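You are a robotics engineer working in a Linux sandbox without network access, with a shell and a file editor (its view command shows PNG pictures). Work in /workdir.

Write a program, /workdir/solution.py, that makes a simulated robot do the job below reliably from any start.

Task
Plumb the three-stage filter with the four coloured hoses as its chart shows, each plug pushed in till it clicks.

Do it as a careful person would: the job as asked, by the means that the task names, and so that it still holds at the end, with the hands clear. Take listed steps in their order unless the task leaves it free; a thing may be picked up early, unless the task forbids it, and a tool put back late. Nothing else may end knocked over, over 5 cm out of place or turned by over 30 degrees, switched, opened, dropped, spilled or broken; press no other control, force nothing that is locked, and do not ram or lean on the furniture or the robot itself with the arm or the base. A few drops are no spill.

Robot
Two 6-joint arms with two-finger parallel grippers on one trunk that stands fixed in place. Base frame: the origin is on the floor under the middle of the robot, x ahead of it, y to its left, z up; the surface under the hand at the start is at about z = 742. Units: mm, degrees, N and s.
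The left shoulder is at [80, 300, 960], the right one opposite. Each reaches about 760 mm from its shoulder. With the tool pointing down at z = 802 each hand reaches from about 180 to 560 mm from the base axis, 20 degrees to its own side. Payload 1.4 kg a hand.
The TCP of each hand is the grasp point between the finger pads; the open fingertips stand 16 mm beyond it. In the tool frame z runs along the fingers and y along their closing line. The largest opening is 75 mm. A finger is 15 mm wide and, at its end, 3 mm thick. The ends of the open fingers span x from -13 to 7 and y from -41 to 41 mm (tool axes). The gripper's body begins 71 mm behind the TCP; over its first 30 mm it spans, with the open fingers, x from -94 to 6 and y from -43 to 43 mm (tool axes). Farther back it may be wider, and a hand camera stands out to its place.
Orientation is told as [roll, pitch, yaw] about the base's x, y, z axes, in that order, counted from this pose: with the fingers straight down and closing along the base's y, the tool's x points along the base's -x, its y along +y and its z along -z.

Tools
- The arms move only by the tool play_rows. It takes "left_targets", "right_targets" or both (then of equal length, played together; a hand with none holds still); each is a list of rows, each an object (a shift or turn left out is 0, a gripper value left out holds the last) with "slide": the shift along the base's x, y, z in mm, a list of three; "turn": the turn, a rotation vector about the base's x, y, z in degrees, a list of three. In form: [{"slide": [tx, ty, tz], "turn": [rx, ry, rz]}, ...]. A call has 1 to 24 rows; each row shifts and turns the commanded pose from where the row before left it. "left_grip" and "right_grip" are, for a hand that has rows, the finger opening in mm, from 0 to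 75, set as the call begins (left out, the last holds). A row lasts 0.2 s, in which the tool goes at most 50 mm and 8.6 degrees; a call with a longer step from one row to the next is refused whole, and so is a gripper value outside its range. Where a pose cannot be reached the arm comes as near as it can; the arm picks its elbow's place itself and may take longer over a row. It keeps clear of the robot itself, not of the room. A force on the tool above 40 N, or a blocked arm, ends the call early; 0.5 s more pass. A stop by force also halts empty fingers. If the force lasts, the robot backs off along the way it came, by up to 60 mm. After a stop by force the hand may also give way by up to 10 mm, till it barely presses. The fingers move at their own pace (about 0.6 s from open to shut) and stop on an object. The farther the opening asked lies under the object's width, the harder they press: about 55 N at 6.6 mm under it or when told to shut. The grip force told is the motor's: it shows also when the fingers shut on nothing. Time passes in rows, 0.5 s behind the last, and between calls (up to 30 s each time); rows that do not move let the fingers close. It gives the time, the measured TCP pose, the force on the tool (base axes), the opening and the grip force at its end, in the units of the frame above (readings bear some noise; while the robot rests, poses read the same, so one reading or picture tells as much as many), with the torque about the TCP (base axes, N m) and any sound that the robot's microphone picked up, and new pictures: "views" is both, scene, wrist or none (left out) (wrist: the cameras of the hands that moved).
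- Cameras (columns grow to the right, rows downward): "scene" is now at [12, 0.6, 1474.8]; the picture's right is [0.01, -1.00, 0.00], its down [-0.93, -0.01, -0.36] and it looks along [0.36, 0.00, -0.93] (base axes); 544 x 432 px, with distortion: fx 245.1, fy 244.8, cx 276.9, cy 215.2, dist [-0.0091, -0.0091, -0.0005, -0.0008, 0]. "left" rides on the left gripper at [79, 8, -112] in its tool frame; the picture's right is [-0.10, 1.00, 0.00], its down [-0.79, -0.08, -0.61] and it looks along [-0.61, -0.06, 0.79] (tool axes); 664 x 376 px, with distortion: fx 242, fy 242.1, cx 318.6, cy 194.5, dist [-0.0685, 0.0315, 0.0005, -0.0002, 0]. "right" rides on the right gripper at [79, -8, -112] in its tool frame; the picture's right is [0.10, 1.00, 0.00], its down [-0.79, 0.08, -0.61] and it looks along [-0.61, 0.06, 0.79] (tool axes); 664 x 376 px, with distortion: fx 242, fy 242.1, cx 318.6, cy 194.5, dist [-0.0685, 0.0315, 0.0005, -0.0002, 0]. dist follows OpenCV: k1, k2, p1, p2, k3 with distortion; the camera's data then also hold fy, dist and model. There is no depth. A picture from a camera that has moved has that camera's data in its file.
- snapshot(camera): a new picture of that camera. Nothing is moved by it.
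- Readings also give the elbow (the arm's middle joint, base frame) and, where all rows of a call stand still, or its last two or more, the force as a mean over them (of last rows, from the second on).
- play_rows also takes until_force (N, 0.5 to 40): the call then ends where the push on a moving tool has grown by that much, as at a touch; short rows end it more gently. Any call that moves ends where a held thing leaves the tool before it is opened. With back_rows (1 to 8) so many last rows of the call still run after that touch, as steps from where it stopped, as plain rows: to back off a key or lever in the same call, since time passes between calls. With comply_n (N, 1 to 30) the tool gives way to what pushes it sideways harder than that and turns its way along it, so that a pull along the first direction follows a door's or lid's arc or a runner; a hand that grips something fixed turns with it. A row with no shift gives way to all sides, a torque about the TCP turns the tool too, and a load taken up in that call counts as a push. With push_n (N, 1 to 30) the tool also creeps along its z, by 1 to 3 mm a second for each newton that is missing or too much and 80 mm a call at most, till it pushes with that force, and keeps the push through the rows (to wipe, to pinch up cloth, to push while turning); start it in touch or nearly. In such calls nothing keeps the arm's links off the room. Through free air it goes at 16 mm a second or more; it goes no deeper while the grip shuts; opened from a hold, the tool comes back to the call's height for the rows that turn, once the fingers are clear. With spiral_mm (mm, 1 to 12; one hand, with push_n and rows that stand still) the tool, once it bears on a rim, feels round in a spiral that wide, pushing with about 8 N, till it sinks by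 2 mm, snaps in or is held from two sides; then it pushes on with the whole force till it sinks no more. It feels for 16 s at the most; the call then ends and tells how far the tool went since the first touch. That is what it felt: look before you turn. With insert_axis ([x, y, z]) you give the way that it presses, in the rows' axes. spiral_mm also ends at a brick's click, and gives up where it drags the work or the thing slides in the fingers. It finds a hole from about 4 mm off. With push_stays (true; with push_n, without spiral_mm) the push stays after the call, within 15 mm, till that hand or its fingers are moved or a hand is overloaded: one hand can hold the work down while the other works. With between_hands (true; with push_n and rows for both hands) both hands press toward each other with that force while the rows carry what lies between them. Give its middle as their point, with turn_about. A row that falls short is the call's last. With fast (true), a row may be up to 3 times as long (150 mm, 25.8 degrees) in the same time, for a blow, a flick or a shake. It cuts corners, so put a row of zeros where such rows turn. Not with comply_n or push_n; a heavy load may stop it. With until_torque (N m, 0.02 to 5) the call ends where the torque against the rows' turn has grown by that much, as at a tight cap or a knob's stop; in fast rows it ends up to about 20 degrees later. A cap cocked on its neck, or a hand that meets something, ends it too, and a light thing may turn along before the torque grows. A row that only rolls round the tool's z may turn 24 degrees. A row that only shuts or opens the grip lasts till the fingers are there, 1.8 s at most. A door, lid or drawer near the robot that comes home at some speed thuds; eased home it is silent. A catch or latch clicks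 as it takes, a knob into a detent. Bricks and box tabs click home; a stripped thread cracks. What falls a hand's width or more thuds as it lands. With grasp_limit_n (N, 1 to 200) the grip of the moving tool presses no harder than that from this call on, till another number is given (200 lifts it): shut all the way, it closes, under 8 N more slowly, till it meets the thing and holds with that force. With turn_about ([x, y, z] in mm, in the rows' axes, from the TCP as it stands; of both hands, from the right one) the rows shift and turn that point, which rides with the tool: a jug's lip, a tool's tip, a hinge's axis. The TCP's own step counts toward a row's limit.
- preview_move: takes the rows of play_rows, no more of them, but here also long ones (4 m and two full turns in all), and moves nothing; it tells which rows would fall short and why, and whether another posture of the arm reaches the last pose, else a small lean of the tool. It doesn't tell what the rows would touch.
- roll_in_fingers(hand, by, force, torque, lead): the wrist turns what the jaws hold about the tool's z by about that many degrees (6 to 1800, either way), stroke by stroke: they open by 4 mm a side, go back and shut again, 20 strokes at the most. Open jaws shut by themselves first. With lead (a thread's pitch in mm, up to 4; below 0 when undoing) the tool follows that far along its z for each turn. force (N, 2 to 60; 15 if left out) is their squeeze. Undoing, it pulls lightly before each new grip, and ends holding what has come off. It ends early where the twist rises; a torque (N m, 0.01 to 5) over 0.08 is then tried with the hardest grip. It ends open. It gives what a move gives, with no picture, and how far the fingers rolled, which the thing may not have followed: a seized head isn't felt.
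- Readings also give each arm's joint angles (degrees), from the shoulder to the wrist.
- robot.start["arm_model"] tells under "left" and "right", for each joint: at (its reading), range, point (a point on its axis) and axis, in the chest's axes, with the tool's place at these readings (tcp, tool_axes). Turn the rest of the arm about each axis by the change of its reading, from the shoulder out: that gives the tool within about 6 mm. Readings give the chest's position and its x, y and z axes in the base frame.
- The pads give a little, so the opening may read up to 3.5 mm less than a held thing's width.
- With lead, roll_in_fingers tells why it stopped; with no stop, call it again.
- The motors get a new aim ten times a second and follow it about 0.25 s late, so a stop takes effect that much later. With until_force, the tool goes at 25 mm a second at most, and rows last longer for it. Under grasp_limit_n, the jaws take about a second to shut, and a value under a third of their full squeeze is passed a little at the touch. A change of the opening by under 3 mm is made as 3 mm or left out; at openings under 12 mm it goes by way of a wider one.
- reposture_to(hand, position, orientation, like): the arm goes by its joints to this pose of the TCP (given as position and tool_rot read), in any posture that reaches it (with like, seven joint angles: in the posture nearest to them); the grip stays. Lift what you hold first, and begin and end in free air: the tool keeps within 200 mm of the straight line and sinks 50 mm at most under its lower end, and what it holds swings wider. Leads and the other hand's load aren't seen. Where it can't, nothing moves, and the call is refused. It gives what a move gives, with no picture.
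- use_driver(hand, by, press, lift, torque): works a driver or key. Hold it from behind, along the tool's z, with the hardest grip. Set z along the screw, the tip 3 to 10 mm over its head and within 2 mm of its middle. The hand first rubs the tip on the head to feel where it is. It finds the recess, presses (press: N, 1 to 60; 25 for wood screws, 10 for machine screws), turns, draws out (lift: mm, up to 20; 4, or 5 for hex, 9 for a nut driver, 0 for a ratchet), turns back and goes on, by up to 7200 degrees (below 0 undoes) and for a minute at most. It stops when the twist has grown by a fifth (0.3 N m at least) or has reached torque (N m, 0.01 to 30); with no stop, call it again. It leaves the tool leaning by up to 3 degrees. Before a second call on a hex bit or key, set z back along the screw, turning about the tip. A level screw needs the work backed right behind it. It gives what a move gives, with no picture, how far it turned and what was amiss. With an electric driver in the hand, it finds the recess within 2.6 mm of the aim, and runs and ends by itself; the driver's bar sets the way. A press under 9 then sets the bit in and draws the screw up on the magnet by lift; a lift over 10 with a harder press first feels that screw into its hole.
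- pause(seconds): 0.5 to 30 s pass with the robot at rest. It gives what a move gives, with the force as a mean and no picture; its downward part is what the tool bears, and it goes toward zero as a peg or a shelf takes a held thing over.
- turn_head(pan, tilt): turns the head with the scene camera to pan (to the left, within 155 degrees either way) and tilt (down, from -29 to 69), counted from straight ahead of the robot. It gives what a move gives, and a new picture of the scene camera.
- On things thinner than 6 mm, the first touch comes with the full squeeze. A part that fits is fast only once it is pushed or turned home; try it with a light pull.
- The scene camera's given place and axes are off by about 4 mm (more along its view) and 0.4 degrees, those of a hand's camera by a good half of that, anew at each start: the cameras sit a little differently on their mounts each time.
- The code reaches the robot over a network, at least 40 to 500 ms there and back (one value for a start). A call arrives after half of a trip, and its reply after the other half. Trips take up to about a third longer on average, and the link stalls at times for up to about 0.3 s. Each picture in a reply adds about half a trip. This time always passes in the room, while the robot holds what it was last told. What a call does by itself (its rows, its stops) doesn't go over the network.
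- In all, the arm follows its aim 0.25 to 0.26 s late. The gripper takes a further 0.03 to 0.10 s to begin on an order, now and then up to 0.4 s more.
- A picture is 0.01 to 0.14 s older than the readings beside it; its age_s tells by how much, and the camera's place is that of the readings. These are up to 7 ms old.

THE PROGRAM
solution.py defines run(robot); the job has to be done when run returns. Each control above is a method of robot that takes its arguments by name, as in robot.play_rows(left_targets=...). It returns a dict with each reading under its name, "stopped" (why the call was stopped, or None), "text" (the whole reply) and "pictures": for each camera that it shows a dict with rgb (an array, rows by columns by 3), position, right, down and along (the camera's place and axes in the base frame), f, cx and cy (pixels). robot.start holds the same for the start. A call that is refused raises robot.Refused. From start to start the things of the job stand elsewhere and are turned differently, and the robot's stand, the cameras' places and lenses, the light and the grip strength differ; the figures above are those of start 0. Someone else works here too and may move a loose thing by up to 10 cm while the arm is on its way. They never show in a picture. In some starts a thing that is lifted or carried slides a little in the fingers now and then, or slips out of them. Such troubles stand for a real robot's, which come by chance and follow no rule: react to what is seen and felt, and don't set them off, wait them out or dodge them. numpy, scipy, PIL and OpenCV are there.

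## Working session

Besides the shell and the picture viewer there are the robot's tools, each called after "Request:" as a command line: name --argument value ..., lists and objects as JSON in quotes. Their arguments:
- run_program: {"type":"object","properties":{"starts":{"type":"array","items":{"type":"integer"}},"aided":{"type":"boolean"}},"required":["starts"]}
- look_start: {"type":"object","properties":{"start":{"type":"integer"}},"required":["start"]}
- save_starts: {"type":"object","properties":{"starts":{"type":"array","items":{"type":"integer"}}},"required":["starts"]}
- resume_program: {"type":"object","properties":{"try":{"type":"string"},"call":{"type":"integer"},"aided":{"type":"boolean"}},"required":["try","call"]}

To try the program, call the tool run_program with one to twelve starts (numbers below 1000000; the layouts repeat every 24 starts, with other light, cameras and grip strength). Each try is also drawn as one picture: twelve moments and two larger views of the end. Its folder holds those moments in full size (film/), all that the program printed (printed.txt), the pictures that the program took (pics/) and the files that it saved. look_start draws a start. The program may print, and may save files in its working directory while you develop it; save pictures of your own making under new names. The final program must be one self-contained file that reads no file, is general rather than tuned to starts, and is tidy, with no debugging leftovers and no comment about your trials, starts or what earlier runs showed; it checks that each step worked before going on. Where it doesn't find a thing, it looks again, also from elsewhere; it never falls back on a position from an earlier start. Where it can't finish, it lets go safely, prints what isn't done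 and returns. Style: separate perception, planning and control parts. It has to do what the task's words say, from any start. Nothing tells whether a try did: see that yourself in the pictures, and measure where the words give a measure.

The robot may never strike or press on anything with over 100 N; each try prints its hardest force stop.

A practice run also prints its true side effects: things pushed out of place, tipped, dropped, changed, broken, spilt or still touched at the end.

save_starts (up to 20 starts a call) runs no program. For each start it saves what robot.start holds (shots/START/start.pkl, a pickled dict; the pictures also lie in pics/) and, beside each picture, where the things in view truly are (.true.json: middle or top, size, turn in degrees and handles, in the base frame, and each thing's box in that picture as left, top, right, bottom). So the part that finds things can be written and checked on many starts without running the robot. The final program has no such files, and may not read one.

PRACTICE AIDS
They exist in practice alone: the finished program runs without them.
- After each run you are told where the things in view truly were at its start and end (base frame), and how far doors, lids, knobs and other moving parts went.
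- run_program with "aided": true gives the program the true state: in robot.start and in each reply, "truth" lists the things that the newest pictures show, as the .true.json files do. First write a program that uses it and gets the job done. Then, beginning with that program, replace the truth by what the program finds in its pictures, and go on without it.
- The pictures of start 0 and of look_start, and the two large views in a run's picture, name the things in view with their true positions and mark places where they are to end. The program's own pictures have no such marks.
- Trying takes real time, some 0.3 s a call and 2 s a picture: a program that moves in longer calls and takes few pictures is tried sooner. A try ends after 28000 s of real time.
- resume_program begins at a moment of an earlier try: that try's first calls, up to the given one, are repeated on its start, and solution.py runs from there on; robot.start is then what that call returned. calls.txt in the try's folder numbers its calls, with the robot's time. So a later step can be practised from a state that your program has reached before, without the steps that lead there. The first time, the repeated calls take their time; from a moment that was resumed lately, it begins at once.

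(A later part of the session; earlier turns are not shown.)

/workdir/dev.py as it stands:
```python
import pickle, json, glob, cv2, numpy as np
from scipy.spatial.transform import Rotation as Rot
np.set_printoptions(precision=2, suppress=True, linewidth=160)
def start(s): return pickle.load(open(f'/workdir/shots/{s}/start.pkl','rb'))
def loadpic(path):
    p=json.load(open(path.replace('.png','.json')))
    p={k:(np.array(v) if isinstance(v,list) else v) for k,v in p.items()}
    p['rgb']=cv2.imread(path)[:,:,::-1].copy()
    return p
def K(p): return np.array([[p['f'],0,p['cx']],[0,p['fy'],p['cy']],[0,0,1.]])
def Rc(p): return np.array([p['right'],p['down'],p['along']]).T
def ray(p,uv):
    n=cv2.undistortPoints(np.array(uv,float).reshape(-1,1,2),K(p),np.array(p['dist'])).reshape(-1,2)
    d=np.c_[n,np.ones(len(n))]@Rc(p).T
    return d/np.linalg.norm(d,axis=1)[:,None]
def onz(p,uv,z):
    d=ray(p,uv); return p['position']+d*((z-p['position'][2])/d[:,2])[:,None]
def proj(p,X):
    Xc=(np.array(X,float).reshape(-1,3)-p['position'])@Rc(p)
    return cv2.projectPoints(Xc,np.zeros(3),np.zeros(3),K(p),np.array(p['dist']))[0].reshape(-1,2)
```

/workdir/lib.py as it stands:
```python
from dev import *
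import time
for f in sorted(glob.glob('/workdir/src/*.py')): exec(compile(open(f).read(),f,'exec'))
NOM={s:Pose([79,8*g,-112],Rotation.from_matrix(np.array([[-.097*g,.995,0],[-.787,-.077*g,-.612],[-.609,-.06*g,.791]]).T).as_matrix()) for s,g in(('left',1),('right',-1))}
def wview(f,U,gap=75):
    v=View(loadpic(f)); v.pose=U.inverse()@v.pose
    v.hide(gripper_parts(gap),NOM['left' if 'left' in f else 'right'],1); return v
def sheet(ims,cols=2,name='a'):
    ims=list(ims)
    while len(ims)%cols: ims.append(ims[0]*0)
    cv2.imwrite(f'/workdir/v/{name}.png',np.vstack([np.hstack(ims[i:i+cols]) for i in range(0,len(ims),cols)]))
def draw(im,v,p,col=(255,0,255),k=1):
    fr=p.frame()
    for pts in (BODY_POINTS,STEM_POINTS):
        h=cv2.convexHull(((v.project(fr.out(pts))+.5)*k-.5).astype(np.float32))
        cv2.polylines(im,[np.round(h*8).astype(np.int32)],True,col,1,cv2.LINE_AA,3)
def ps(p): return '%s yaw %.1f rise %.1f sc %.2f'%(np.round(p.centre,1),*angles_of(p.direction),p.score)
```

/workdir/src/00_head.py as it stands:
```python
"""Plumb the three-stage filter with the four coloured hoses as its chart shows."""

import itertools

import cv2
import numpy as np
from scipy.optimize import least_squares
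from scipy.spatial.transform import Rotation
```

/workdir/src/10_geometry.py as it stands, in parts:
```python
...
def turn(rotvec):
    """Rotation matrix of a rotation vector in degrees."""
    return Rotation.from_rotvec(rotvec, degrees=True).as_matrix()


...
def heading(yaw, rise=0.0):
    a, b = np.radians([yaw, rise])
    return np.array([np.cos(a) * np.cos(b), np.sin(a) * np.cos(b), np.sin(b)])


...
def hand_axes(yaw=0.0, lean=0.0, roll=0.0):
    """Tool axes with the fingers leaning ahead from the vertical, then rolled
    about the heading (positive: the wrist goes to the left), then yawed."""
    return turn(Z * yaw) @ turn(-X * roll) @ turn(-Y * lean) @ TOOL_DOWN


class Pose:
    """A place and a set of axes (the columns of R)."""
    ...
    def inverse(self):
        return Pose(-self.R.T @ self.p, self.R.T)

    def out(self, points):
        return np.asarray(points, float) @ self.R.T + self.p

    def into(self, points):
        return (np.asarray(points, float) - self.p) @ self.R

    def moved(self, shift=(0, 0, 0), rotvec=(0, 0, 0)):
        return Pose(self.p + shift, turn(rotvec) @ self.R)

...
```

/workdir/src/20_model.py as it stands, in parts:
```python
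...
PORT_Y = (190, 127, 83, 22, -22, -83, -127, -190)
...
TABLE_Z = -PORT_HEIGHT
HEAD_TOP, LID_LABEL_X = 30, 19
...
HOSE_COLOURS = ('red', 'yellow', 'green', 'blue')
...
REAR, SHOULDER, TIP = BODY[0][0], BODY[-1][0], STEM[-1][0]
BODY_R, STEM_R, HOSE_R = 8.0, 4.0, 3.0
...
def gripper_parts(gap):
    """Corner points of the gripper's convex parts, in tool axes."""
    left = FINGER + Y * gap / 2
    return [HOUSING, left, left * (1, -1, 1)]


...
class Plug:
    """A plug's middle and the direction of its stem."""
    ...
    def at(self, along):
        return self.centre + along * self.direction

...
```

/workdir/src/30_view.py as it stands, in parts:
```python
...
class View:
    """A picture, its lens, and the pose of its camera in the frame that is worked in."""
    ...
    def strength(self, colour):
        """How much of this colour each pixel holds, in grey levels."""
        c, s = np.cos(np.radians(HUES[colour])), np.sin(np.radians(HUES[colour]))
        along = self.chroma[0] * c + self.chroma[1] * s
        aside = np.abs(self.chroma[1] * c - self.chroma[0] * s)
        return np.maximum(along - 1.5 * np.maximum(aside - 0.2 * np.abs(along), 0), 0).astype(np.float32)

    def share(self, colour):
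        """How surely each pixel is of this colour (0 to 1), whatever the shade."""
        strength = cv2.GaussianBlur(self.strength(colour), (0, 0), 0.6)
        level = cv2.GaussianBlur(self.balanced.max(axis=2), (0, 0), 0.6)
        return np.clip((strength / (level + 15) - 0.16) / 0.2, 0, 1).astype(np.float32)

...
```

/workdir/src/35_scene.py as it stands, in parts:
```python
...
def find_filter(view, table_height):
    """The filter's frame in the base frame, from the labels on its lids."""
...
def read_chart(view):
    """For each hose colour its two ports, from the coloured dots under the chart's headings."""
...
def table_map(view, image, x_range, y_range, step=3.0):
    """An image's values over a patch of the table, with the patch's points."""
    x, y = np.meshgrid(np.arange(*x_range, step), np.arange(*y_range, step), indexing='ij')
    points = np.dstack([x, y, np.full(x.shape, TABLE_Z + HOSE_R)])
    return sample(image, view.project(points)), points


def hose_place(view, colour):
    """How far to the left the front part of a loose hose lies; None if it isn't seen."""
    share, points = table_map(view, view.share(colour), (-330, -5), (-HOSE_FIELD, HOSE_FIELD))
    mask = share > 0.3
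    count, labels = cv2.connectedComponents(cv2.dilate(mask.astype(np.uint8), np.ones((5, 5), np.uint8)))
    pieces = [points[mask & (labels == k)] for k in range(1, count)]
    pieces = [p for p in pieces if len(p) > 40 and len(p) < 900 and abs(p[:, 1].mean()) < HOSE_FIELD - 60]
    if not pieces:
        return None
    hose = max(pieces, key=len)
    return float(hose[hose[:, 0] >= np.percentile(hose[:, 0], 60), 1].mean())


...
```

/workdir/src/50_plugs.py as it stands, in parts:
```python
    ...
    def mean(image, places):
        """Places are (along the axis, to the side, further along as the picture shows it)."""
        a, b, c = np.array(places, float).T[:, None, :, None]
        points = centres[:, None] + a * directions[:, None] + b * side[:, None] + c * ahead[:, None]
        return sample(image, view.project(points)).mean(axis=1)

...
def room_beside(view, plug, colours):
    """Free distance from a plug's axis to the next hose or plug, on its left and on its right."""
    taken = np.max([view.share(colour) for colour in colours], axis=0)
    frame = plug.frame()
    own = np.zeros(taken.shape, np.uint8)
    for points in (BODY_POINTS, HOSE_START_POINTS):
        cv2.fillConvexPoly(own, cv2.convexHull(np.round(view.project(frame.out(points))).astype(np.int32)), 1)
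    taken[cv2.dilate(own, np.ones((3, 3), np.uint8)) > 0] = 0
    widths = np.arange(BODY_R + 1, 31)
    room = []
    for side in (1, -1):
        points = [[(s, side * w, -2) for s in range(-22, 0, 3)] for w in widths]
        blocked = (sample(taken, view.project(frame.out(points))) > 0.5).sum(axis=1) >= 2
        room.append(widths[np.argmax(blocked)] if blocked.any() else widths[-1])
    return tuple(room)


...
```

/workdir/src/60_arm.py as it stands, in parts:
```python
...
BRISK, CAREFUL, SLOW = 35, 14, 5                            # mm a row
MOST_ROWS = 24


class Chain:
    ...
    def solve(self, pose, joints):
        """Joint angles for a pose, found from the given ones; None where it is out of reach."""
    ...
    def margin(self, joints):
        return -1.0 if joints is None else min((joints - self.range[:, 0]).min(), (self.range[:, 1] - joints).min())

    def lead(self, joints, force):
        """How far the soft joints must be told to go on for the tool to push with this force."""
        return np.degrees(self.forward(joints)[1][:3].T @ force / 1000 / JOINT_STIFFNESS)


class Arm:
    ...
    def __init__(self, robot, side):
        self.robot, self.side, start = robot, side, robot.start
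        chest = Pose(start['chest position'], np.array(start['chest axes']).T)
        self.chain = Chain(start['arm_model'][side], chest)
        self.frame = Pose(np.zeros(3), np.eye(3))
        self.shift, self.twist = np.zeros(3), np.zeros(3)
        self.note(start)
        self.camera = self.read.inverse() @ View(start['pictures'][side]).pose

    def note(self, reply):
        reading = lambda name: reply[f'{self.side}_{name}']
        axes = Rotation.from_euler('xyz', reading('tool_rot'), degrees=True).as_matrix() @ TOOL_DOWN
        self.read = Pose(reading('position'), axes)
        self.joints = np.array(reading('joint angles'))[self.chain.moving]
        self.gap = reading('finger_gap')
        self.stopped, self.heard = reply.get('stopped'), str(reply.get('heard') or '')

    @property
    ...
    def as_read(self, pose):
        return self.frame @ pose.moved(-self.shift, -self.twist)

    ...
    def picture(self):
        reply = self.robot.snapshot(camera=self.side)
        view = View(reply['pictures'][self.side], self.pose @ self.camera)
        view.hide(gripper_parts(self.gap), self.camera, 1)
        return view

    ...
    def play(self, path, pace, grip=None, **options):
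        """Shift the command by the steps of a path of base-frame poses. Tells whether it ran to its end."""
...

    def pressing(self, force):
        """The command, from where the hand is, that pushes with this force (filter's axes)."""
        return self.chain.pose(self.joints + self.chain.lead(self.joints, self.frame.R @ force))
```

View /workdir/v/a.png

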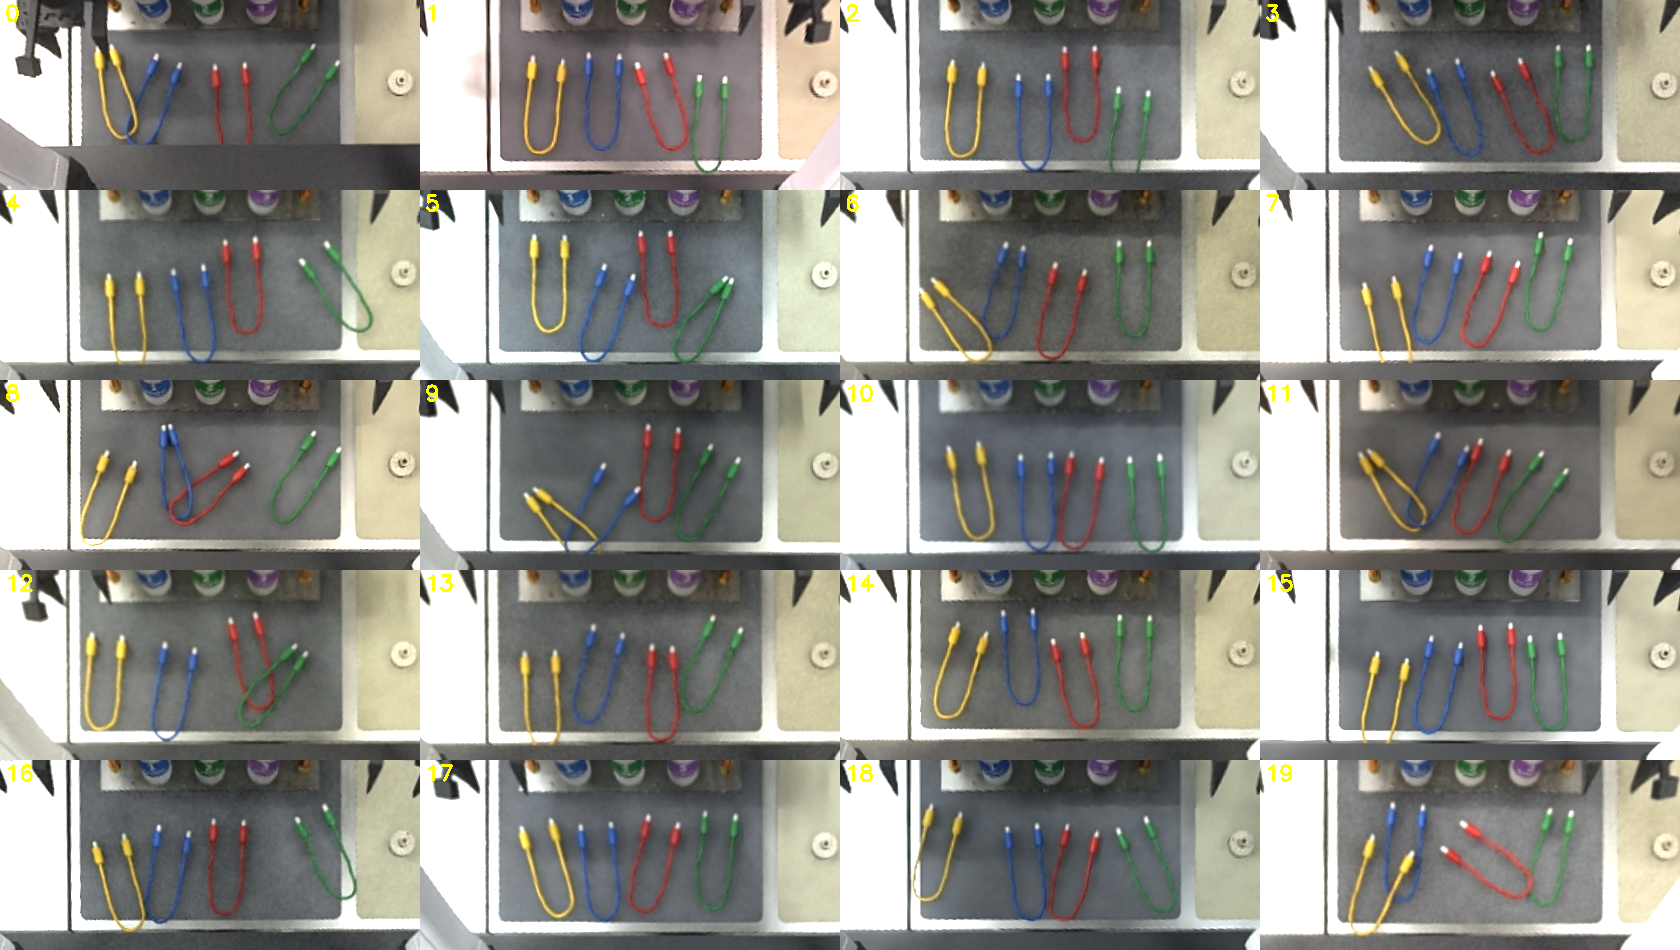

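```bash
cd /workdir; cut -c1-200 runs/010_start4/printed.txt | head -40; cat > t17.py <<'E'
from lib import *
for s in range(20):
    st=start(s); v=View(st['pictures']['scene']); U=find_filter(v,742)
    T=[t for t in json.load(open(f'shots/{s}/pics/000_scene.true.json'))['things'] if 'hose plug' in t['name']]
    print(s,np.round(U.p[:2]),' '.join('%s(%d,%d,%d)'%(t['name'][0],t['centre'][0],t['centre'][1],(t['yaw']%180)-90) for t in sorted(T,key=lambda t:-t['centre'][1])))
print(json.load(open(f'shots/4/pics/000_scene.true.json'))['things'])
E
python t17.py
```

```text
{'stopped': None, 'text': "left hand would fall short: row 2 (row 2: the arm would meet the robot's body; short by 59.0 mm and 0.0 degrees; no clear posture reaches the last pose from here; it does wi
100 35 760 ['X', 'X', 'X', 'X', '.', '.'] every row is in reach
100 35 780 ['X', 'X', 'X', 'X', '.', '.'] every row is in reach
100 35 800 ['X', 'X', 'X', 'X', '.', '.'] every row is in reach
100 35 820 ['X', 'X', 'X', 'X', '.', '.'] every row is in reach
100 35 840 ['.', '.', '.', '.', '.', '.'] every row is in reach
100 35 860 ['.', '.', '.', '.', '.', '.'] every row is in reach
100 35 880 ['.', '.', '.', '.', '.', '.'] every row is in reach
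100 20 760 ['X', 'X', 'X', '.', '.', '.'] every row is in reach
100 20 780 ['X', 'X', 'X', '.', '.', '.'] every row is in reach
100 20 800 ['.', '.', '.', '.', '.', '.'] every row is in reach
100 20 820 ['.', '.', '.', '.', '.', '.'] every row is in reach
100 20 840 ['.', '.', '.', '.', '.', '.'] every row is in reach
100 20 860 ['.', '.', '.', '.', '.', '.'] every row is in reach
100 20 880 ['.', '.', '.', '.', '.', '.'] every row is in reach
300 35 760 ['X', 'X', 'X', 'X', '.', '.'] every row is in reach
300 35 780 ['X', 'X', 'X', 'X', '.', '.'] every row is in reach
300 35 800 ['X', 'X', 'X', 'X', '.', '.'] every row is in reach
300 35 820 ['X', 'X', 'X', 'X', '.', '.'] every row is in reach
300 35 840 ['.', '.', '.', '.', '.', '.'] every row is in reach
300 35 860 ['X', '.', '.', '.', '.', '.'] every row is in reach
300 35 880 ['X', '.', '.', '.', '.', '.'] every row is in reach
300 20 760 ['X', 'X', 'X', '.', '.', '.'] every row is in reach
300 20 780 ['X', 'X', 'X', '.', '.', '.'] every row is in reach
300 20 800 ['.', '.', '.', '.', '.', '.'] every row is in reach
300 20 820 ['.', '.', '.', '.', '.', '.'] every row is in reach
300 20 840 ['.', '.', '.', '.', '.', '.'] every row is in reach
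300 20 860 ['X', '.', '.', '.', '.', '.'] every row is in reach
300 20 880 ['X', '.', '.', '.', '.', '.'] every row is in reach
0 [424. 110.] y(365,332,5) y(370,301,20) b(351,223,-25) b(334,176,-20) r(328,98,4) r(332,38,4) g(372,-89,-35) g(338,-138,-35)
1 [473. -92.] y(398,108,-7) y(392,48,-6) b(405,-6,-3) b(402,-66,-2) r(386,-107,16) r(406,-164,16) g(360,-225,-5) g(356,-276,-2)
2 [476.  10.] y(390,205,-6) y(384,145,-6) b(361,73,0) b(361,13,0) r(415,-21,2) r(417,-81,2) g(335,-125,-7) g(328,-184,-7)
3 [478.  59.] y(381,246,31) y(412,195,31) b(377,136,18) b(395,78,18) r(372,7,25) r(397,-47,25) g(421,-115,0) g(421,-175,0)
4 [480.   9.] y(343,210,3) y(346,150,3) b(352,80,8) b(360,21,8) r(410,-22,5) r(414,-82,5) g(375,-182,34) g(409,-232,34)
5 [484.  61.] y(422,249,-1) y(420,189,-1) b(364,116,-19) b(345,60,-19) r(429,37,5) r(429,-22,6) g(344,-117,-43) g(337,-134,-23)
6 [477.  16.] y(317,255,33) y(340,228,45) b(407,103,-19) b(400,66,-9) r(366,4,-14) r(352,-55,-13) g(409,-127,-1) g(409,-187,-1)
7 [474. -38.] y(326,167,12) y(338,108,12) b(400,42,-15) b(385,-16,-14) r(389,-73,-21) r(368,-129,-21) g(425,-178,-12) g(412,-236,-12)
8 [472.   9.] y(369,224,-21) y(348,168,-21) b(419,103,-1) b(422,84,17) r(374,-28,-54) r(347,-52,-43) g(410,-188,-33) g(377,-238,-33)
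9 [478.  55.] y(289,255,37) y(304,234,54) b(347,121,-28) b(303,56,-37) r(422,27,-5) r(416,-33,-5) g(385,-91,-26) g(358,-145,-26)
10 [479.  14.] y(379,207,9) y(389,148,9) b(362,69,1) b(366,9,1) r(368,-30,-9) r(356,-89,-9) g(356,-149,4) g(361,-208,4)
11 [468.  16.] y(366,218,28) y(377,197,46) b(406,80,-25) b(379,23,-25) r(393,-6,-21) r(371,-62,-21) g(369,-123,-35) g(335,-172,-35)
12 [475. 110.] y(387,345,-6) y(381,286,-6) b(368,202,-11) b(356,143,-11) r(415,65,11) r(426,14,14) g(369,-46,-46) g(351,-71,-33)
13 [475.  19.] y(350,217,2) y(352,157,2) b(403,87,-16) b(386,29,-16) r(363,-33,-3) r(359,-75,5) g(421,-147,-25) g(397,-202,-24)
14 [468.  13.] y(405,201,-19) y(386,144,-19) b(428,103,4) b(432,43,4) r(371,0,12) r(384,-59,12) g(418,-130,-1) g(417,-190,-1)
15 [477. -35.] y(347,148,-12) y(334,90,-12) b(379,41,-13) b(366,-17,-13) r(401,-62,4) r(404,-122,4) g(379,-161,6) g(385,-220,6)
16 [476.  17.] y(347,236,14) y(362,178,13) b(380,116,-10) b(367,57,-11) r(391,4,-3) r(388,-56,-3) g(396,-172,24) g(421,-227,24)
17 [475. 116.] y(379,318,15) y(395,260,15) b(382,205,5) b(388,145,5) r(402,77,-14) r(387,19,-14) g(409,-37,-6) g(403,-97,-6)
18 [467.  17.] y(421,251,-16) y(405,194,-16) b(376,93,6) b(382,34,6) r(381,-21,-14) r(367,-80,-14) g(374,-134,22) g(396,-190,22)
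19 [480. -83.] y(364,108,-17) b(426,65,-7) y(333,33,-26) b(422,5,-5) r(347,-52,54) r(398,-90,54) g(416,-241,-17) g(411,-285,-9)
[{'name': 'red hose', 'centre': [316.0, -59.0, 746.0], 'corners': [[256.0, -44.0, 744.0], [260.0, -84.0, 744.0], [394.0, -83.0, 749.0], [389.0, -24.0, 749.0]], 'top_z': 750.0, 'box': [286, 218, 309, 261]}, {'name': 'red hose plug', 'centre': [410.0, -22.0, 749.0], 'size': [16.0, 16.0, 45.0], 'yaw': 95.0, 'tilt': 90, 'foot_top_z': [741.0, 757.0], 'box': [284, 207, 289, 220]}, {'name': 'red hose plug', 'centre': [414.0, -82.0, 749.0], 'size': [16.0, 16.0, 45.0], 'yaw': 95.0, 'tilt': 90, 'foot_top_z': [741.0, 758.0], 'box': [301, 206, 307, 219]}, {'name': 'yellow hose', 'centre': [248.0, 174.0, 746.0], 'corners': [[184.0, 186.0, 744.0], [190.0, 150.0, 744.0], [326.0, 149.0, 749.0], [322.0, 209.0, 749.0]], 'top_z': 750.0, 'box': [209, 235, 233, 279]}, {'name': 'yellow hose plug', 'centre': [343.0, 210.0, 749.0], 'size': [16.0, 16.0, 45.0], 'yaw': 93.0, 'tilt': 90, 'foot_top_z': [741.0, 758.0], 'box': [210, 223, 216, 237]}, {'name': 'yellow hose plug', 'centre': [346.0, 150.0, 749.0], 'size': [16.0, 16.0, 45.0], 'yaw': 93.0, 'tilt': 90, 'foot_top_z': [741.0, 758.0], 'box': [229, 222, 234, 236]}, {'name': 'green hose', 'centre': [312.0, -261.0, 746.0], 'corners': [[253.0, -284.0, 744.0], [267.0, -311.0, 744.0], [392.0, -244.0, 749.0], [358.0, -194.0, 749.0]], 'top_z': 750.0, 'box': [339, 219, 382, 262]}, {'name': 'green hose plug', 'centre': [375.0, -182.0, 749.0], 'size': [16.0, 16.0, 45.0], 'yaw': 124.0, 'tilt': 90, 'foot_top_z': [741.0, 758.0], 'box': [331, 218, 341, 230]}, {'name': 'green hose plug', 'centre': [409.0, -232.0, 749.0], 'size': [16.0, 16.0, 45.0], 'yaw': 124.0, 'tilt': 90, 'foot_top_z': [741.0, 757.0], 'box': [344, 209, 356, 220]}, {'name':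 'blue hose', 'centre': [261.0, 37.0, 746.0], 'corners': [[197.0, 43.0, 744.0], [199.0, 12.0, 744.0], [340.0, 18.0, 749.0], [332.0, 77.0, 749.0]], 'top_z': 750.0, 'box': [253, 232, 279, 280]}, {'name': 'blue hose plug', 'centre': [352.0, 80.0, 749.0], 'size': [16.0, 16.0, 45.0], 'yaw': 98.0, 'tilt': 90, 'foot_top_z': [741.0, 758.0], 'box': [252, 221, 257, 235]}, {'name': 'blue hose plug', 'centre': [360.0, 21.0, 749.0], 'size': [16.0, 16.0, 45.0], 'yaw': 98.0, 'tilt': 90, 'foot_top_z': [741.0, 758.0], 'box': [270, 220, 276, 233]}, {'name': 'scaled disc', 'centre': [365.0, -375.0, 750.0], 'size': [50.0, 50.0, 17.0], 'yaw': -90.0, 'tilt': 0, 'foot_top_z': [741.0, 758.0], 'box': [387, 220, 403, 235]}, {'name': 'knurled nut', 'centre': [425.0, -505.0, 890.0], 'size': [28.0, 28.0, 17.0], 'yaw': -90.0, 'tilt': 0, 'foot_top_z': [882.0, 899.0]}, {'name': 'spray guard', 'centre': [425.0, -505.0, 872.0], 'size': [60.0, 60.0, 20.0], 'yaw': -90.0, 'tilt': 0, 'foot_top_z': [861.0, 882.0], 'box': [441, 182, 456, 201]}, {'name': 'black disc', 'centre': [425.0, -505.0, 868.0], 'size': [50.0, 50.0, 17.0], 'yaw': -90.0, 'tilt': 0, 'foot_top_z': [859.0, 876.0], 'box': [446, 185, 452, 194]}]
```

```bash
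cd /workdir; python - <<'E'
import re
def sub(f,a,b):
    s=open(f).read(); assert a in s,(f,a); open(f,'w').write(s.replace(a,b))
sub('src/00_head.py','import itertools\n','import heapq\nimport itertools\nfrom collections import Counter, namedtuple\n')
sub('src/35_scene.py','''    """How far to the left the front part of a loose hose lies; None if it isn't seen."""''','''    """The place (x, y) between the plugs of a loose hose; None if it isn't seen."""''')
sub('src/35_scene.py','''    hose = max(pieces, key=len)
    return float(hose[hose[:, 0] >= np.percentile(hose[:, 0], 60), 1].mean())
''','''    largest = max(pieces, key=len)
    hose = np.vstack([p for p in pieces if np.linalg.norm(p.mean(axis=0) - largest.mean(axis=0)) < 130])[:, :2]
    axes = np.linalg.svd(hose - hose.mean(axis=0), full_matrices=False)[2]
    axes *= 1 if axes[0, 0] > 0 else -1
    along, across = axes @ hose.T
    front = along > along.max() - 60
    return np.array([along.max() - 20, (across[front].min() + across[front].max()) / 2]) @ axes
''')
sub('src/50_plugs.py','widths = np.arange(BODY_R + 1, 31)','widths = np.arange(BODY_R + 1, 36)')
sub('src/60_arm.py','''        self.shift, self.twist = np.zeros(3), np.zeros(3)
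        self.note(start)''','''        self.shift, self.twist = np.zeros(3), np.zeros(3)
        self.heard = ''
        self.note(start)''')
sub('src/60_arm.py','''        self.stopped, self.heard = reply.get('stopped'), str(reply.get('heard') or '')
''','''        self.stopped = reply.get('stopped')
        self.heard += str(reply.get('heard') or '')
''')
sub('src/60_arm.py','''        reply = self.robot.snapshot(camera=self.side)
''','''        reply = self.robot.snapshot(camera=self.side)
        self.heard += str(reply.get('heard') or '')
''')
sub('src/60_arm.py','''    def pressing(self, force):
        """The command, from where the hand is, that pushes with this force (filter's axes)."""
        return self.chain.pose(self.joints + self.chain.lead(self.joints, self.frame.R @ force))
''','''    def wait(self, seconds):
        self.note(self.robot.pause(seconds=seconds))

    def reaches(self, pose):
        return self.chain.margin(self.chain.solve(self.as_read(pose), self.chain.rest)) > JOINT_MARGIN


class Push:
    """A straight push toward the filter. Each soft joint is told to lead by what its share
    of the load bends it, so the hand neither tilts nor bears sideways."""

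    def __init__(self, arm):
        self.arm, self.way, self.joints = arm, arm.frame.R @ X, arm.joints
        self.start = self.aim = arm.chain.pose(arm.joints)
        self.force = 0.0
        self.most = min(MOST_PUSH, MOST_LEAD / np.abs(arm.chain.lead(arm.joints, self.way)).max())

    @property
    def advance(self):
        return (self.arm.chain.pose(self.arm.joints).p - self.start.p) @ self.way

    def to(self, force, advance, pace=2 * SLOW):
        """Push with this force, the hand being so far ahead of where it began."""
        chain = self.arm.chain
        joints = chain.solve(self.start.moved(advance * self.way), self.joints)
        forces = np.linspace(self.force, force, int(abs(force - self.force) / 4) + 2)[1:]
        path = [self.aim] + [chain.pose(joints + chain.lead(joints, f * self.way)) for f in forces]
        self.aim, self.force = path[-1], force
        if not self.arm.play(path, pace):
            self.aim, self.force = chain.pose(self.arm.joints), 0.0
        return not self.arm.stopped

    def ease(self):
        self.to(0, self.advance - 3, CAREFUL * 1.5)
''')
sub('src/60_arm.py','MOST_ROWS = 24\n','MOST_ROWS, JOINT_MARGIN = 24, 4\nMOST_LEAD, MOST_PUSH = 22.5, 30                             # degrees (more counts as blocked), N\n')
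E
git init -q . 2>/dev/null; cat > .gitignore <<'E'
runs
shots
pics
v
start0
*.pkl
__pycache__
E
cat > src/55_plan.py <<'E'

# ---------------------------------------------------------------- planning: the order of the work
# A plumbed hose stands out from the filter as a loop. The hand can't work under a loop or carry
# a hose across one, so hoses that are in the way are shifted first.

SIDES = dict(left=1, right=-1)
PARKING_Y = 330

# spot is where the hose is laid, or None to plumb it; its second plug then trails on the free side.
Step = namedtuple('Step', 'colour side spot free')


def zone_of(ports):
    return float(np.mean([PORT_Y[port] for port in ports]))


def crowding(y, others, width):
    return sum(max(0.0, 1 - abs(y - other) / width) for other in others)


def possible_steps(chart, places, middle, parking):
    """Each step that could come next, with its cost. places holds the y of each loose hose
    and middle the filter's y in the base frame."""
    loops = [zone_of(ports) for colour, ports in chart.items() if colour not in places]
    spots = [zone_of(chart[colour]) for colour in places] + parking
    for (colour, y), (side, sign) in itertools.product(places.items(), SIDES.items()):
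        others = [place for other, place in places.items() if other != colour]

        def stretch(place, limit):
            across = -sign * (place + middle)
            return max(0.0, across - limit) / 12 + max(0.0, across + 200) / 4000

        def fetching(goal):
            crossed = sum(min(y, goal) < loop < max(y, goal) for loop in loops)
            return 5 * crossed + 12 * crowding(y, loops, 90) + stretch(y, 110)

        zone = zone_of(chart[colour])
        for free in (1, -1):
            landing = zone + 85 * free
            trouble = 6 * crowding(landing, loops, 80) + crowding(landing, others, 70)
            yield fetching(zone) + stretch(zone, 70) + trouble, Step(colour, side, None, free)
        for spot in spots:
            if abs(spot - y) > 20:
                trouble = 12 * crowding(spot, others + loops, 90)
                yield 1 + fetching(spot) + stretch(spot, 70) + trouble, Step(colour, side, spot, None)


def plan_steps(chart, places, middle, parking, tried):
    """The cheapest run of steps that plumbs all loose hoses. Steps that were tried before cost more."""
    order = itertools.count()
    queue, done = [(0.0, next(order), places, [])], set()
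    while True:
        cost, _, places, steps = heapq.heappop(queue)
        if not places:
            trace('plan', cost, [tuple(s) for s in steps])
            return steps
        state = tuple(sorted(places.items()))
        if state in done:
            continue
        done.add(state)
        for more, step in possible_steps(chart, places, middle, parking):
            after = {colour: y for colour, y in {**places, step.colour: step.spot}.items() if y is not None}
            heapq.heappush(queue, (cost + more + 0.4 * tried[step], next(order), after, steps + [step]))


# ---------------------------------------------------------------- planning: how a plug is held

PINCH = np.array([-1.0, 0.0, 9.0])      # tool axes: where a plug's axis should pass between the pads
GRASP_AT = -12                          # along the plug, from its middle
BEST_LEAN, FLAT_LEAN = 35, 60           # of the fingers, from square to the plug
OVER_LOOPS, CARRY_Z, CARRY_X = 55, 115, -95
ROBOT_FRONT, ROBOT_TOP = 196, 880       # base frame: the hand's camera keeps ahead of the one or over the other
CAMERA_AT = np.array([79.0, 0.0, -112.0])
CAMERA_BOX = np.array([(x, y, z) for x in (63, 95) for y in (-24, 24) for z in (-128, -96)] + [(0, 0, -120)], float)


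class Grasp(namedtuple('Grasp', 'lean roll left right')):
    """The hand's lean and roll against a plug, and how far to its left and right the open fingers stand."""

    @property
    def opening(self):
        return self.left + self.right

    def pose(self, plug):
        """The hand's pose, raised as far as the table asks, and by how much it was raised."""
        frame = plug.frame()
        axes = frame.R @ hand_axes(0, self.lean, self.roll)
        pose = Pose(plug.at(GRASP_AT) - axes @ (PINCH + Y * (self.right - self.left) / 2), axes)
        up = np.cross(plug.direction, axes[:, 1])
        lowest = pose.out(np.vstack(gripper_parts(self.opening)))[:, 2].min()
        raised = max(0.0, TABLE_Z + 1.5 - lowest) / up[2]
        return pose.moved(raised * up), raised


def hand_for(held, tip, direction=X):
    """The upright hand's pose that brings a held plug's tip to a place, pointing this way."""
    lean = np.degrees(np.arctan2(held.direction[2], -held.direction[0]))
    axes = Plug(tip, direction).frame().R @ hand_axes(0, lean)
    axes = turn(np.degrees(np.cross(axes @ held.direction, direction))) @ axes
    return Pose(tip - axes @ held.at(TIP), axes)


def hose_line(one, other):
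    """Points along a springy hose between two plugs, with the plugs themselves."""
    t = np.linspace(0, 1, 36)[:, None]
    a, b, c, d = one.at(REAR), one.at(REAR - 200), other.at(REAR - 200), other.at(REAR)
    line = (1 - t) ** 3 * a + 3 * t * (1 - t) ** 2 * b + 3 * t ** 2 * (1 - t) * c + t ** 3 * d
    return np.vstack([one.at(0), one.at(-11), line - 25 * np.sin(np.pi * t) ** 2 * Z, other.at(-11), other.at(0)])


def hand_points(opening):
    """Points that fill the gripper and its camera, in tool axes."""
    parts = gripper_parts(opening) + [CAMERA_BOX]
    return np.array([a + t * (b - a) for part in parts for a, b in itertools.combinations(part, 2)
                     for t in (0, 0.25, 0.5, 0.75, 1)])


def grasp_cost(plug, grasp, points, hoses, frame):
    """How awkward a grasp is; infinite where the hand would meet the filter, the table or the robot."""
    pose, raised = grasp.pose(plug)
    hand = pose.out(points)
    camera = frame.out(pose.out(CAMERA_AT))
    at_filter = (hand[:, 0] > -7) & (np.abs(hand[:, 1]) < 240) & (hand[:, 2] < HEAD_TOP + 10)
    if at_filter.any() or raised > 7.5 or (camera[0] < ROBOT_FRONT and camera[2] < ROBOT_TOP):
        return np.inf
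    cost = ((grasp.lean - BEST_LEAN) / 9) ** 2 + (grasp.roll / 16) ** 2 + max(0.0, raised - 4.5) ** 2 / 4
    cost += sum(max(0.0, 14 - width) for width in (grasp.left, grasp.right)) / 3
    hoses = hoses[np.linalg.norm(hoses - plug.at(REAR - 10), axis=1) > 45]
    if len(hoses):
        tree = cKDTree(hand)
        nearest = min(tree.query(hoses - Z * lift)[0].min() for lift in (0, 30, 60, 90))
        cost += (max(0.0, 20 - nearest) / 8) ** 2
    return cost


def grasps_for(plug, room, hoses, frame):
    """The ways to take a plug, with their costs. room is the free distance on its left and right."""
    widths = [float(np.clip((BODY_R + free - 5) / 2, 10, 19)) for free in room]
    points = hand_points(sum(widths))
    found = []
    for lean, roll in itertools.product((10, 20, 28, 35, 42, 50), (0, 10, -10, 20, -20, 30, -30)):
        low_side = (widths[0] if roll <= 0 else widths[1])
        narrowed = min(low_side, 19 - abs(roll) * 0.3)
        grasp = Grasp(lean, roll, *((narrowed, widths[1]) if roll <= 0 else (widths[0], narrowed)))
        found.append((grasp_cost(plug, grasp, points, hoses, frame), grasp))
    return sorted(way for way in found if np.isfinite(way[0]))


def leftmost_first(plugs):
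    """A hose's plugs in the order in which they lie as seen along their heading."""
    left = np.cross(Z, sum(plug.direction for plug in plugs))
    return sorted(plugs, key=lambda plug: -plug.centre @ left)
E
sed -i 's/^from scipy.spatial.transform import Rotation/from scipy.spatial import cKDTree\nfrom scipy.spatial.transform import Rotation/' src/00_head.py
cat > t18.py <<'E'
from lib import *
def trace(*a): print('    ',*a)
print(hand_axes(0,0,20)@np.array([0,10,0]), hand_axes(0,0,20)@np.array([0,0,-100]))
for s in range(20):
    st=start(s); v=View(st['pictures']['scene']); U=find_filter(v,742); v.pose=U.inverse()@v.pose
    T=[t for t in json.load(open(f'shots/{s}/pics/000_scene.true.json'))['things'] if 'hose plug' in t['name']]
    P={c:hose_place(v,c) for c in HOSE_COLOURS}
    print(s,round(U.p[1]),[(c[0],np.round(P[c]-np.mean([U.into(t['centre'])[:2] for t in T if c in t['name']],0)).tolist()) for c in HOSE_COLOURS])
    t=time.time(); steps=plan_steps(read_chart(View(st['pictures']['scene'])),{c:float(p[1]) for c,p in P.items()},U.p[1],[330],Counter()); print('    %.2f s'%(time.time()-t))
E
python t18.py | sed "s/'//g; s/None, //g; s/, None//g"
```

```text
[ 0.    9.4  -3.42] [ 0.   34.2  93.97]
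0 110 [(r, [-1.0, 2.0]), (y, [1.0, 0.0]), (g, [-0.0, 28.0]), (b, [-4.0, 5.0])]Traceback (most recent call last):
  File "/workdir/t18.py", line 9, in <module>
    t=time.time(); steps=plan_steps(read_chart(View(st['pictures']['scene'])),{c:float(p[1]) for c,p in P.items()},U.p[1],[330],Counter()); print('    %.2f s'%(time.time()-t))
                         ~~~~~~~~~~^^^^^^^^^^^^^^^^^^^^^^^^^^^^^^^^^^^^^^^^^^^^^^^^^^^^^^^^^^^^^^^^^^^^^^^^^^^^^^^^^^^^^^^^^^^^^^^^^^^^^^^
  File "/workdir/src/55_plan.py", line 55, in plan_steps
    trace('plan', cost, [tuple(s) for s in steps])
    ^^^^^
NameError: name 'trace' is not defined. Did you forget to import 'trace'?
```

```bash
cd /workdir; echo "def trace(*a): print('    ',*a)" >> lib.py; python - <<'E'
def sub(f,a,b):
    s=open(f).read(); assert a in s,(f,a); open(f,'w').write(s.replace(a,b))
sub('src/55_plan.py','''        low_side = (widths[0] if roll <= 0 else widths[1])
        narrowed = min(low_side, 19 - abs(roll) * 0.3)
        grasp = Grasp(lean, roll, *((narrowed, widths[1]) if roll <= 0 else (widths[0], narrowed)))
''','''        grasp = Grasp(lean, roll, min(left, 19 - 0.3 * roll), min(right, 19 + 0.3 * roll))
''')
sub('src/55_plan.py','''    widths = [float(np.clip((BODY_R + free - 5) / 2, 10, 19)) for free in room]
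    points = hand_points(sum(widths))
''','''    left, right = (float(np.clip((BODY_R + free - 5) / 2, 10, 19)) for free in room)
    points = hand_points(left + right)
''')
E
python t18.py | sed "s/'//g; s/None, //g; s/, None//g"
```

```text
[ 0.    9.4  -3.42] [ 0.   34.2  93.97]
0 110 [(r, [-1.0, 2.0]), (y, [1.0, 0.0]), (g, [-0.0, 28.0]), (b, [-4.0, 5.0])]
     plan 2.2684542174002247 [(red, left, 330), (green, right, -52.5), (blue, left, -1), (green, left, 1), (yellow, left, 1), (red, left, 1)]
    0.23 s
1 -92 [(r, [-6.0, -5.0]), (y, [-3.0, -2.0]), (g, [-11.0, 11.0]), (b, [-8.0, -3.0])]
     plan 4.020742908308021 [(yellow, left, 330), (red, right, 158.5), (green, right, -52.5), (blue, right, -1), (green, right, 1), (yellow, left, 1), (red, left, 1)]
    0.22 s
2 10 [(r, [-2.0, 3.0]), (y, [0.0, 4.0]), (g, [-8.0, 21.0]), (b, [-5.0, 2.0])]
     plan 2.7446221493315877 [(red, left, 330), (green, right, -52.5), (blue, right, -1), (green, right, 1), (yellow, left, 1), (red, left, 1)]
    0.19 s
3 59 [(r, [-3.0, -4.0]), (y, [-2.0, -2.0]), (g, [-4.0, -4.0]), (b, [-3.0, -3.0])]
     plan 2.340824059444732 [(red, left, 330), (green, right, -52.5), (blue, right, -1), (green, left, 1), (yellow, left, 1), (red, left, 1)]
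    0.18 s
4 9 [(r, [1.0, -0.0]), (y, [5.0, 2.0]), (g, [15.0, -18.0]), (b, [-0.0, -0.0])]
     plan 2.302976333208228 [(red, left, 330), (green, right, -52.5), (blue, right, -1), (green, right, 1), (yellow, left, 1), (red, left, 1)]
    0.18 s
5 61 [(r, [7.0, 1.0]), (y, [4.0, 4.0]), (g, [3.0, 4.0]), (b, [2.0, 4.0])]
     plan 3.1925748566031564 [(red, left, 330), (green, right, -52.5), (blue, right, -1), (green, left, 1), (yellow, left, 1), (red, left, 1)]
    0.22 s
6 16 [(r, [-4.0, 8.0]), (y, [-0.0, 5.0]), (g, [-5.0, 5.0]), (b, [-5.0, 9.0])]
     plan 2.3160364167101575 [(red, left, 330), (green, right, -52.5), (blue, right, -1), (green, right, 1), (yellow, left, 1), (red, left, 1)]
    0.19 s
7 -38 [(r, [-5.0, 6.0]), (y, [-1.0, 3.0]), (g, [-10.0, 4.0]), (b, [-4.0, 6.0])]
     plan 2.293001762676664 [(red, left, 330), (green, right, -52.5), (blue, right, -1), (green, right, 1), (yellow, left, 1), (red, left, 1)]
    0.20 s
8 9 [(r, [-4.0, 5.0]), (y, [-4.0, 1.0]), (g, [-8.0, 5.0]), (b, [-7.0, -0.0])]
     plan 2.305627192554173 [(red, left, 330), (green, right, -52.5), (blue, right, -1), (green, right, 1), (yellow, left, 1), (red, left, 1)]
    0.19 s
9 55 [(r, [-1.0, -6.0]), (y, [-2.0, -4.0]), (g, [-5.0, -3.0]), (b, [-3.0, -1.0])]
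     plan 2.8214772080379844 [(red, left, 330), (green, right, -52.5), (blue, right, -1), (green, left, 1), (yellow, left, 1), (red, left, 1)]
    0.20 s
10 14 [(r, [-1.0, 5.0]), (y, [-1.0, 5.0]), (g, [-14.0, -22.0]), (b, [-2.0, 4.0])]
     plan 3.38275129133277 [(red, left, 330), (blue, left, 52.5), (green, right, -52.5), (blue, right, -1), (green, right, 1), (yellow, left, 1), (red, left, 1)]
    0.22 s
11 16 [(r, [-10.0, 11.0]), (y, [-8.0, 5.0]), (g, [-14.0, 42.0]), (b, [-10.0, 11.0])]
     plan 2.32156736200287 [(red, left, 330), (green, right, -52.5), (blue, right, -1), (green, right, 1), (yellow, left, 1), (red, left, 1)]
    0.19 s
12 110 [(r, [-4.0, 0.0]), (y, [-4.0, 4.0]), (g, [-2.0, 12.0]), (b, [-7.0, 4.0])]
     plan 2.28624072335069 [(red, left, 330), (green, left, -52.5), (blue, left, -1), (green, left, 1), (yellow, left, 1), (red, left, 1)]
    0.21 s
13 19 [(r, [-6.0, 9.0]), (y, [-6.0, 12.0]), (g, [5.0, 15.0]), (b, [-7.0, 12.0])]
     plan 2.3170763459784207 [(red, left, 330), (green, right, -52.5), (blue, right, -1), (green, right, 1), (yellow, left, 1), (red, left, 1)]
    0.19 s
14 13 [(r, [-10.0, 2.0]), (y, [-7.0, 5.0]), (g, [-12.0, 4.0]), (b, [-10.0, 3.0])]
     plan 2.317132372712746 [(red, left, 330), (green, right, -52.5), (blue, right, -1), (green, right, 1), (yellow, left, 1), (red, left, 1)]
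    0.19 s
15 -35 [(r, [-3.0, 4.0]), (y, [-2.0, 7.0]), (g, [-5.0, 3.0]), (b, [-4.0, 7.0])]
     plan 2.298991782046432 [(red, left, 330), (green, right, -52.5), (blue, right, -1), (green, right, 1), (yellow, left, 1), (red, left, 1)]
    0.18 s
16 17 [(r, [-1.0, 9.0]), (y, [0.0, 7.0]), (g, [-4.0, -16.0]), (b, [-1.0, 9.0])]
     plan 2.3048720645290737 [(red, left, 330), (green, right, -52.5), (blue, right, -1), (green, right, 1), (yellow, left, 1), (red, left, 1)]
    0.18 s
17 116 [(r, [-6.0, 8.0]), (y, [-5.0, 8.0]), (g, [-26.0, 23.0]), (b, [-7.0, 8.0])]
     plan 2.2722013061016106 [(red, left, 330), (green, left, -52.5), (blue, left, -1), (green, left, 1), (yellow, left, 1), (red, left, 1)]
    0.20 s
18 17 [(r, [-12.0, 10.0]), (y, [-8.0, 10.0]), (g, [-6.0, -12.0]), (b, [-13.0, 7.0])]
     plan 2.311466462028467 [(red, left, 330), (green, right, -52.5), (blue, right, -1), (green, right, 1), (yellow, left, 1), (red, left, 1)]
    0.19 s
19 -83 [(r, [-1.0, -0.0]), (y, [-2.0, 11.0]), (g, [-17.0, -8.0]), (b, [-1.0, 9.0])]
     plan 2.2954094970126335 [(red, left, 330), (green, right, -52.5), (blue, right, -1), (green, right, 1), (yellow, left, 1), (red, left, 1)]
    0.21 s
```

```bash
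cd /workdir; cat > t19.py <<'E'
from lib import *
ims=[]
for s in (0,2,4,10,11,17):
    st=start(s); v=View(st['pictures']['scene']); U=find_filter(v,742); v.pose=U.inverse()@v.pose
    for im in (v.share('green')*255, v.strength('green')*6):
        m,_=table_map(v,im.astype(np.float32),(-330,-5),(-480,480))
        ims.append(cv2.resize(np.clip(m,0,255).astype(np.uint8)[::-1,::-1],None,fx=2,fy=2))
sheet(ims,2)
E
python t19.py
```

```text
(no output)
```

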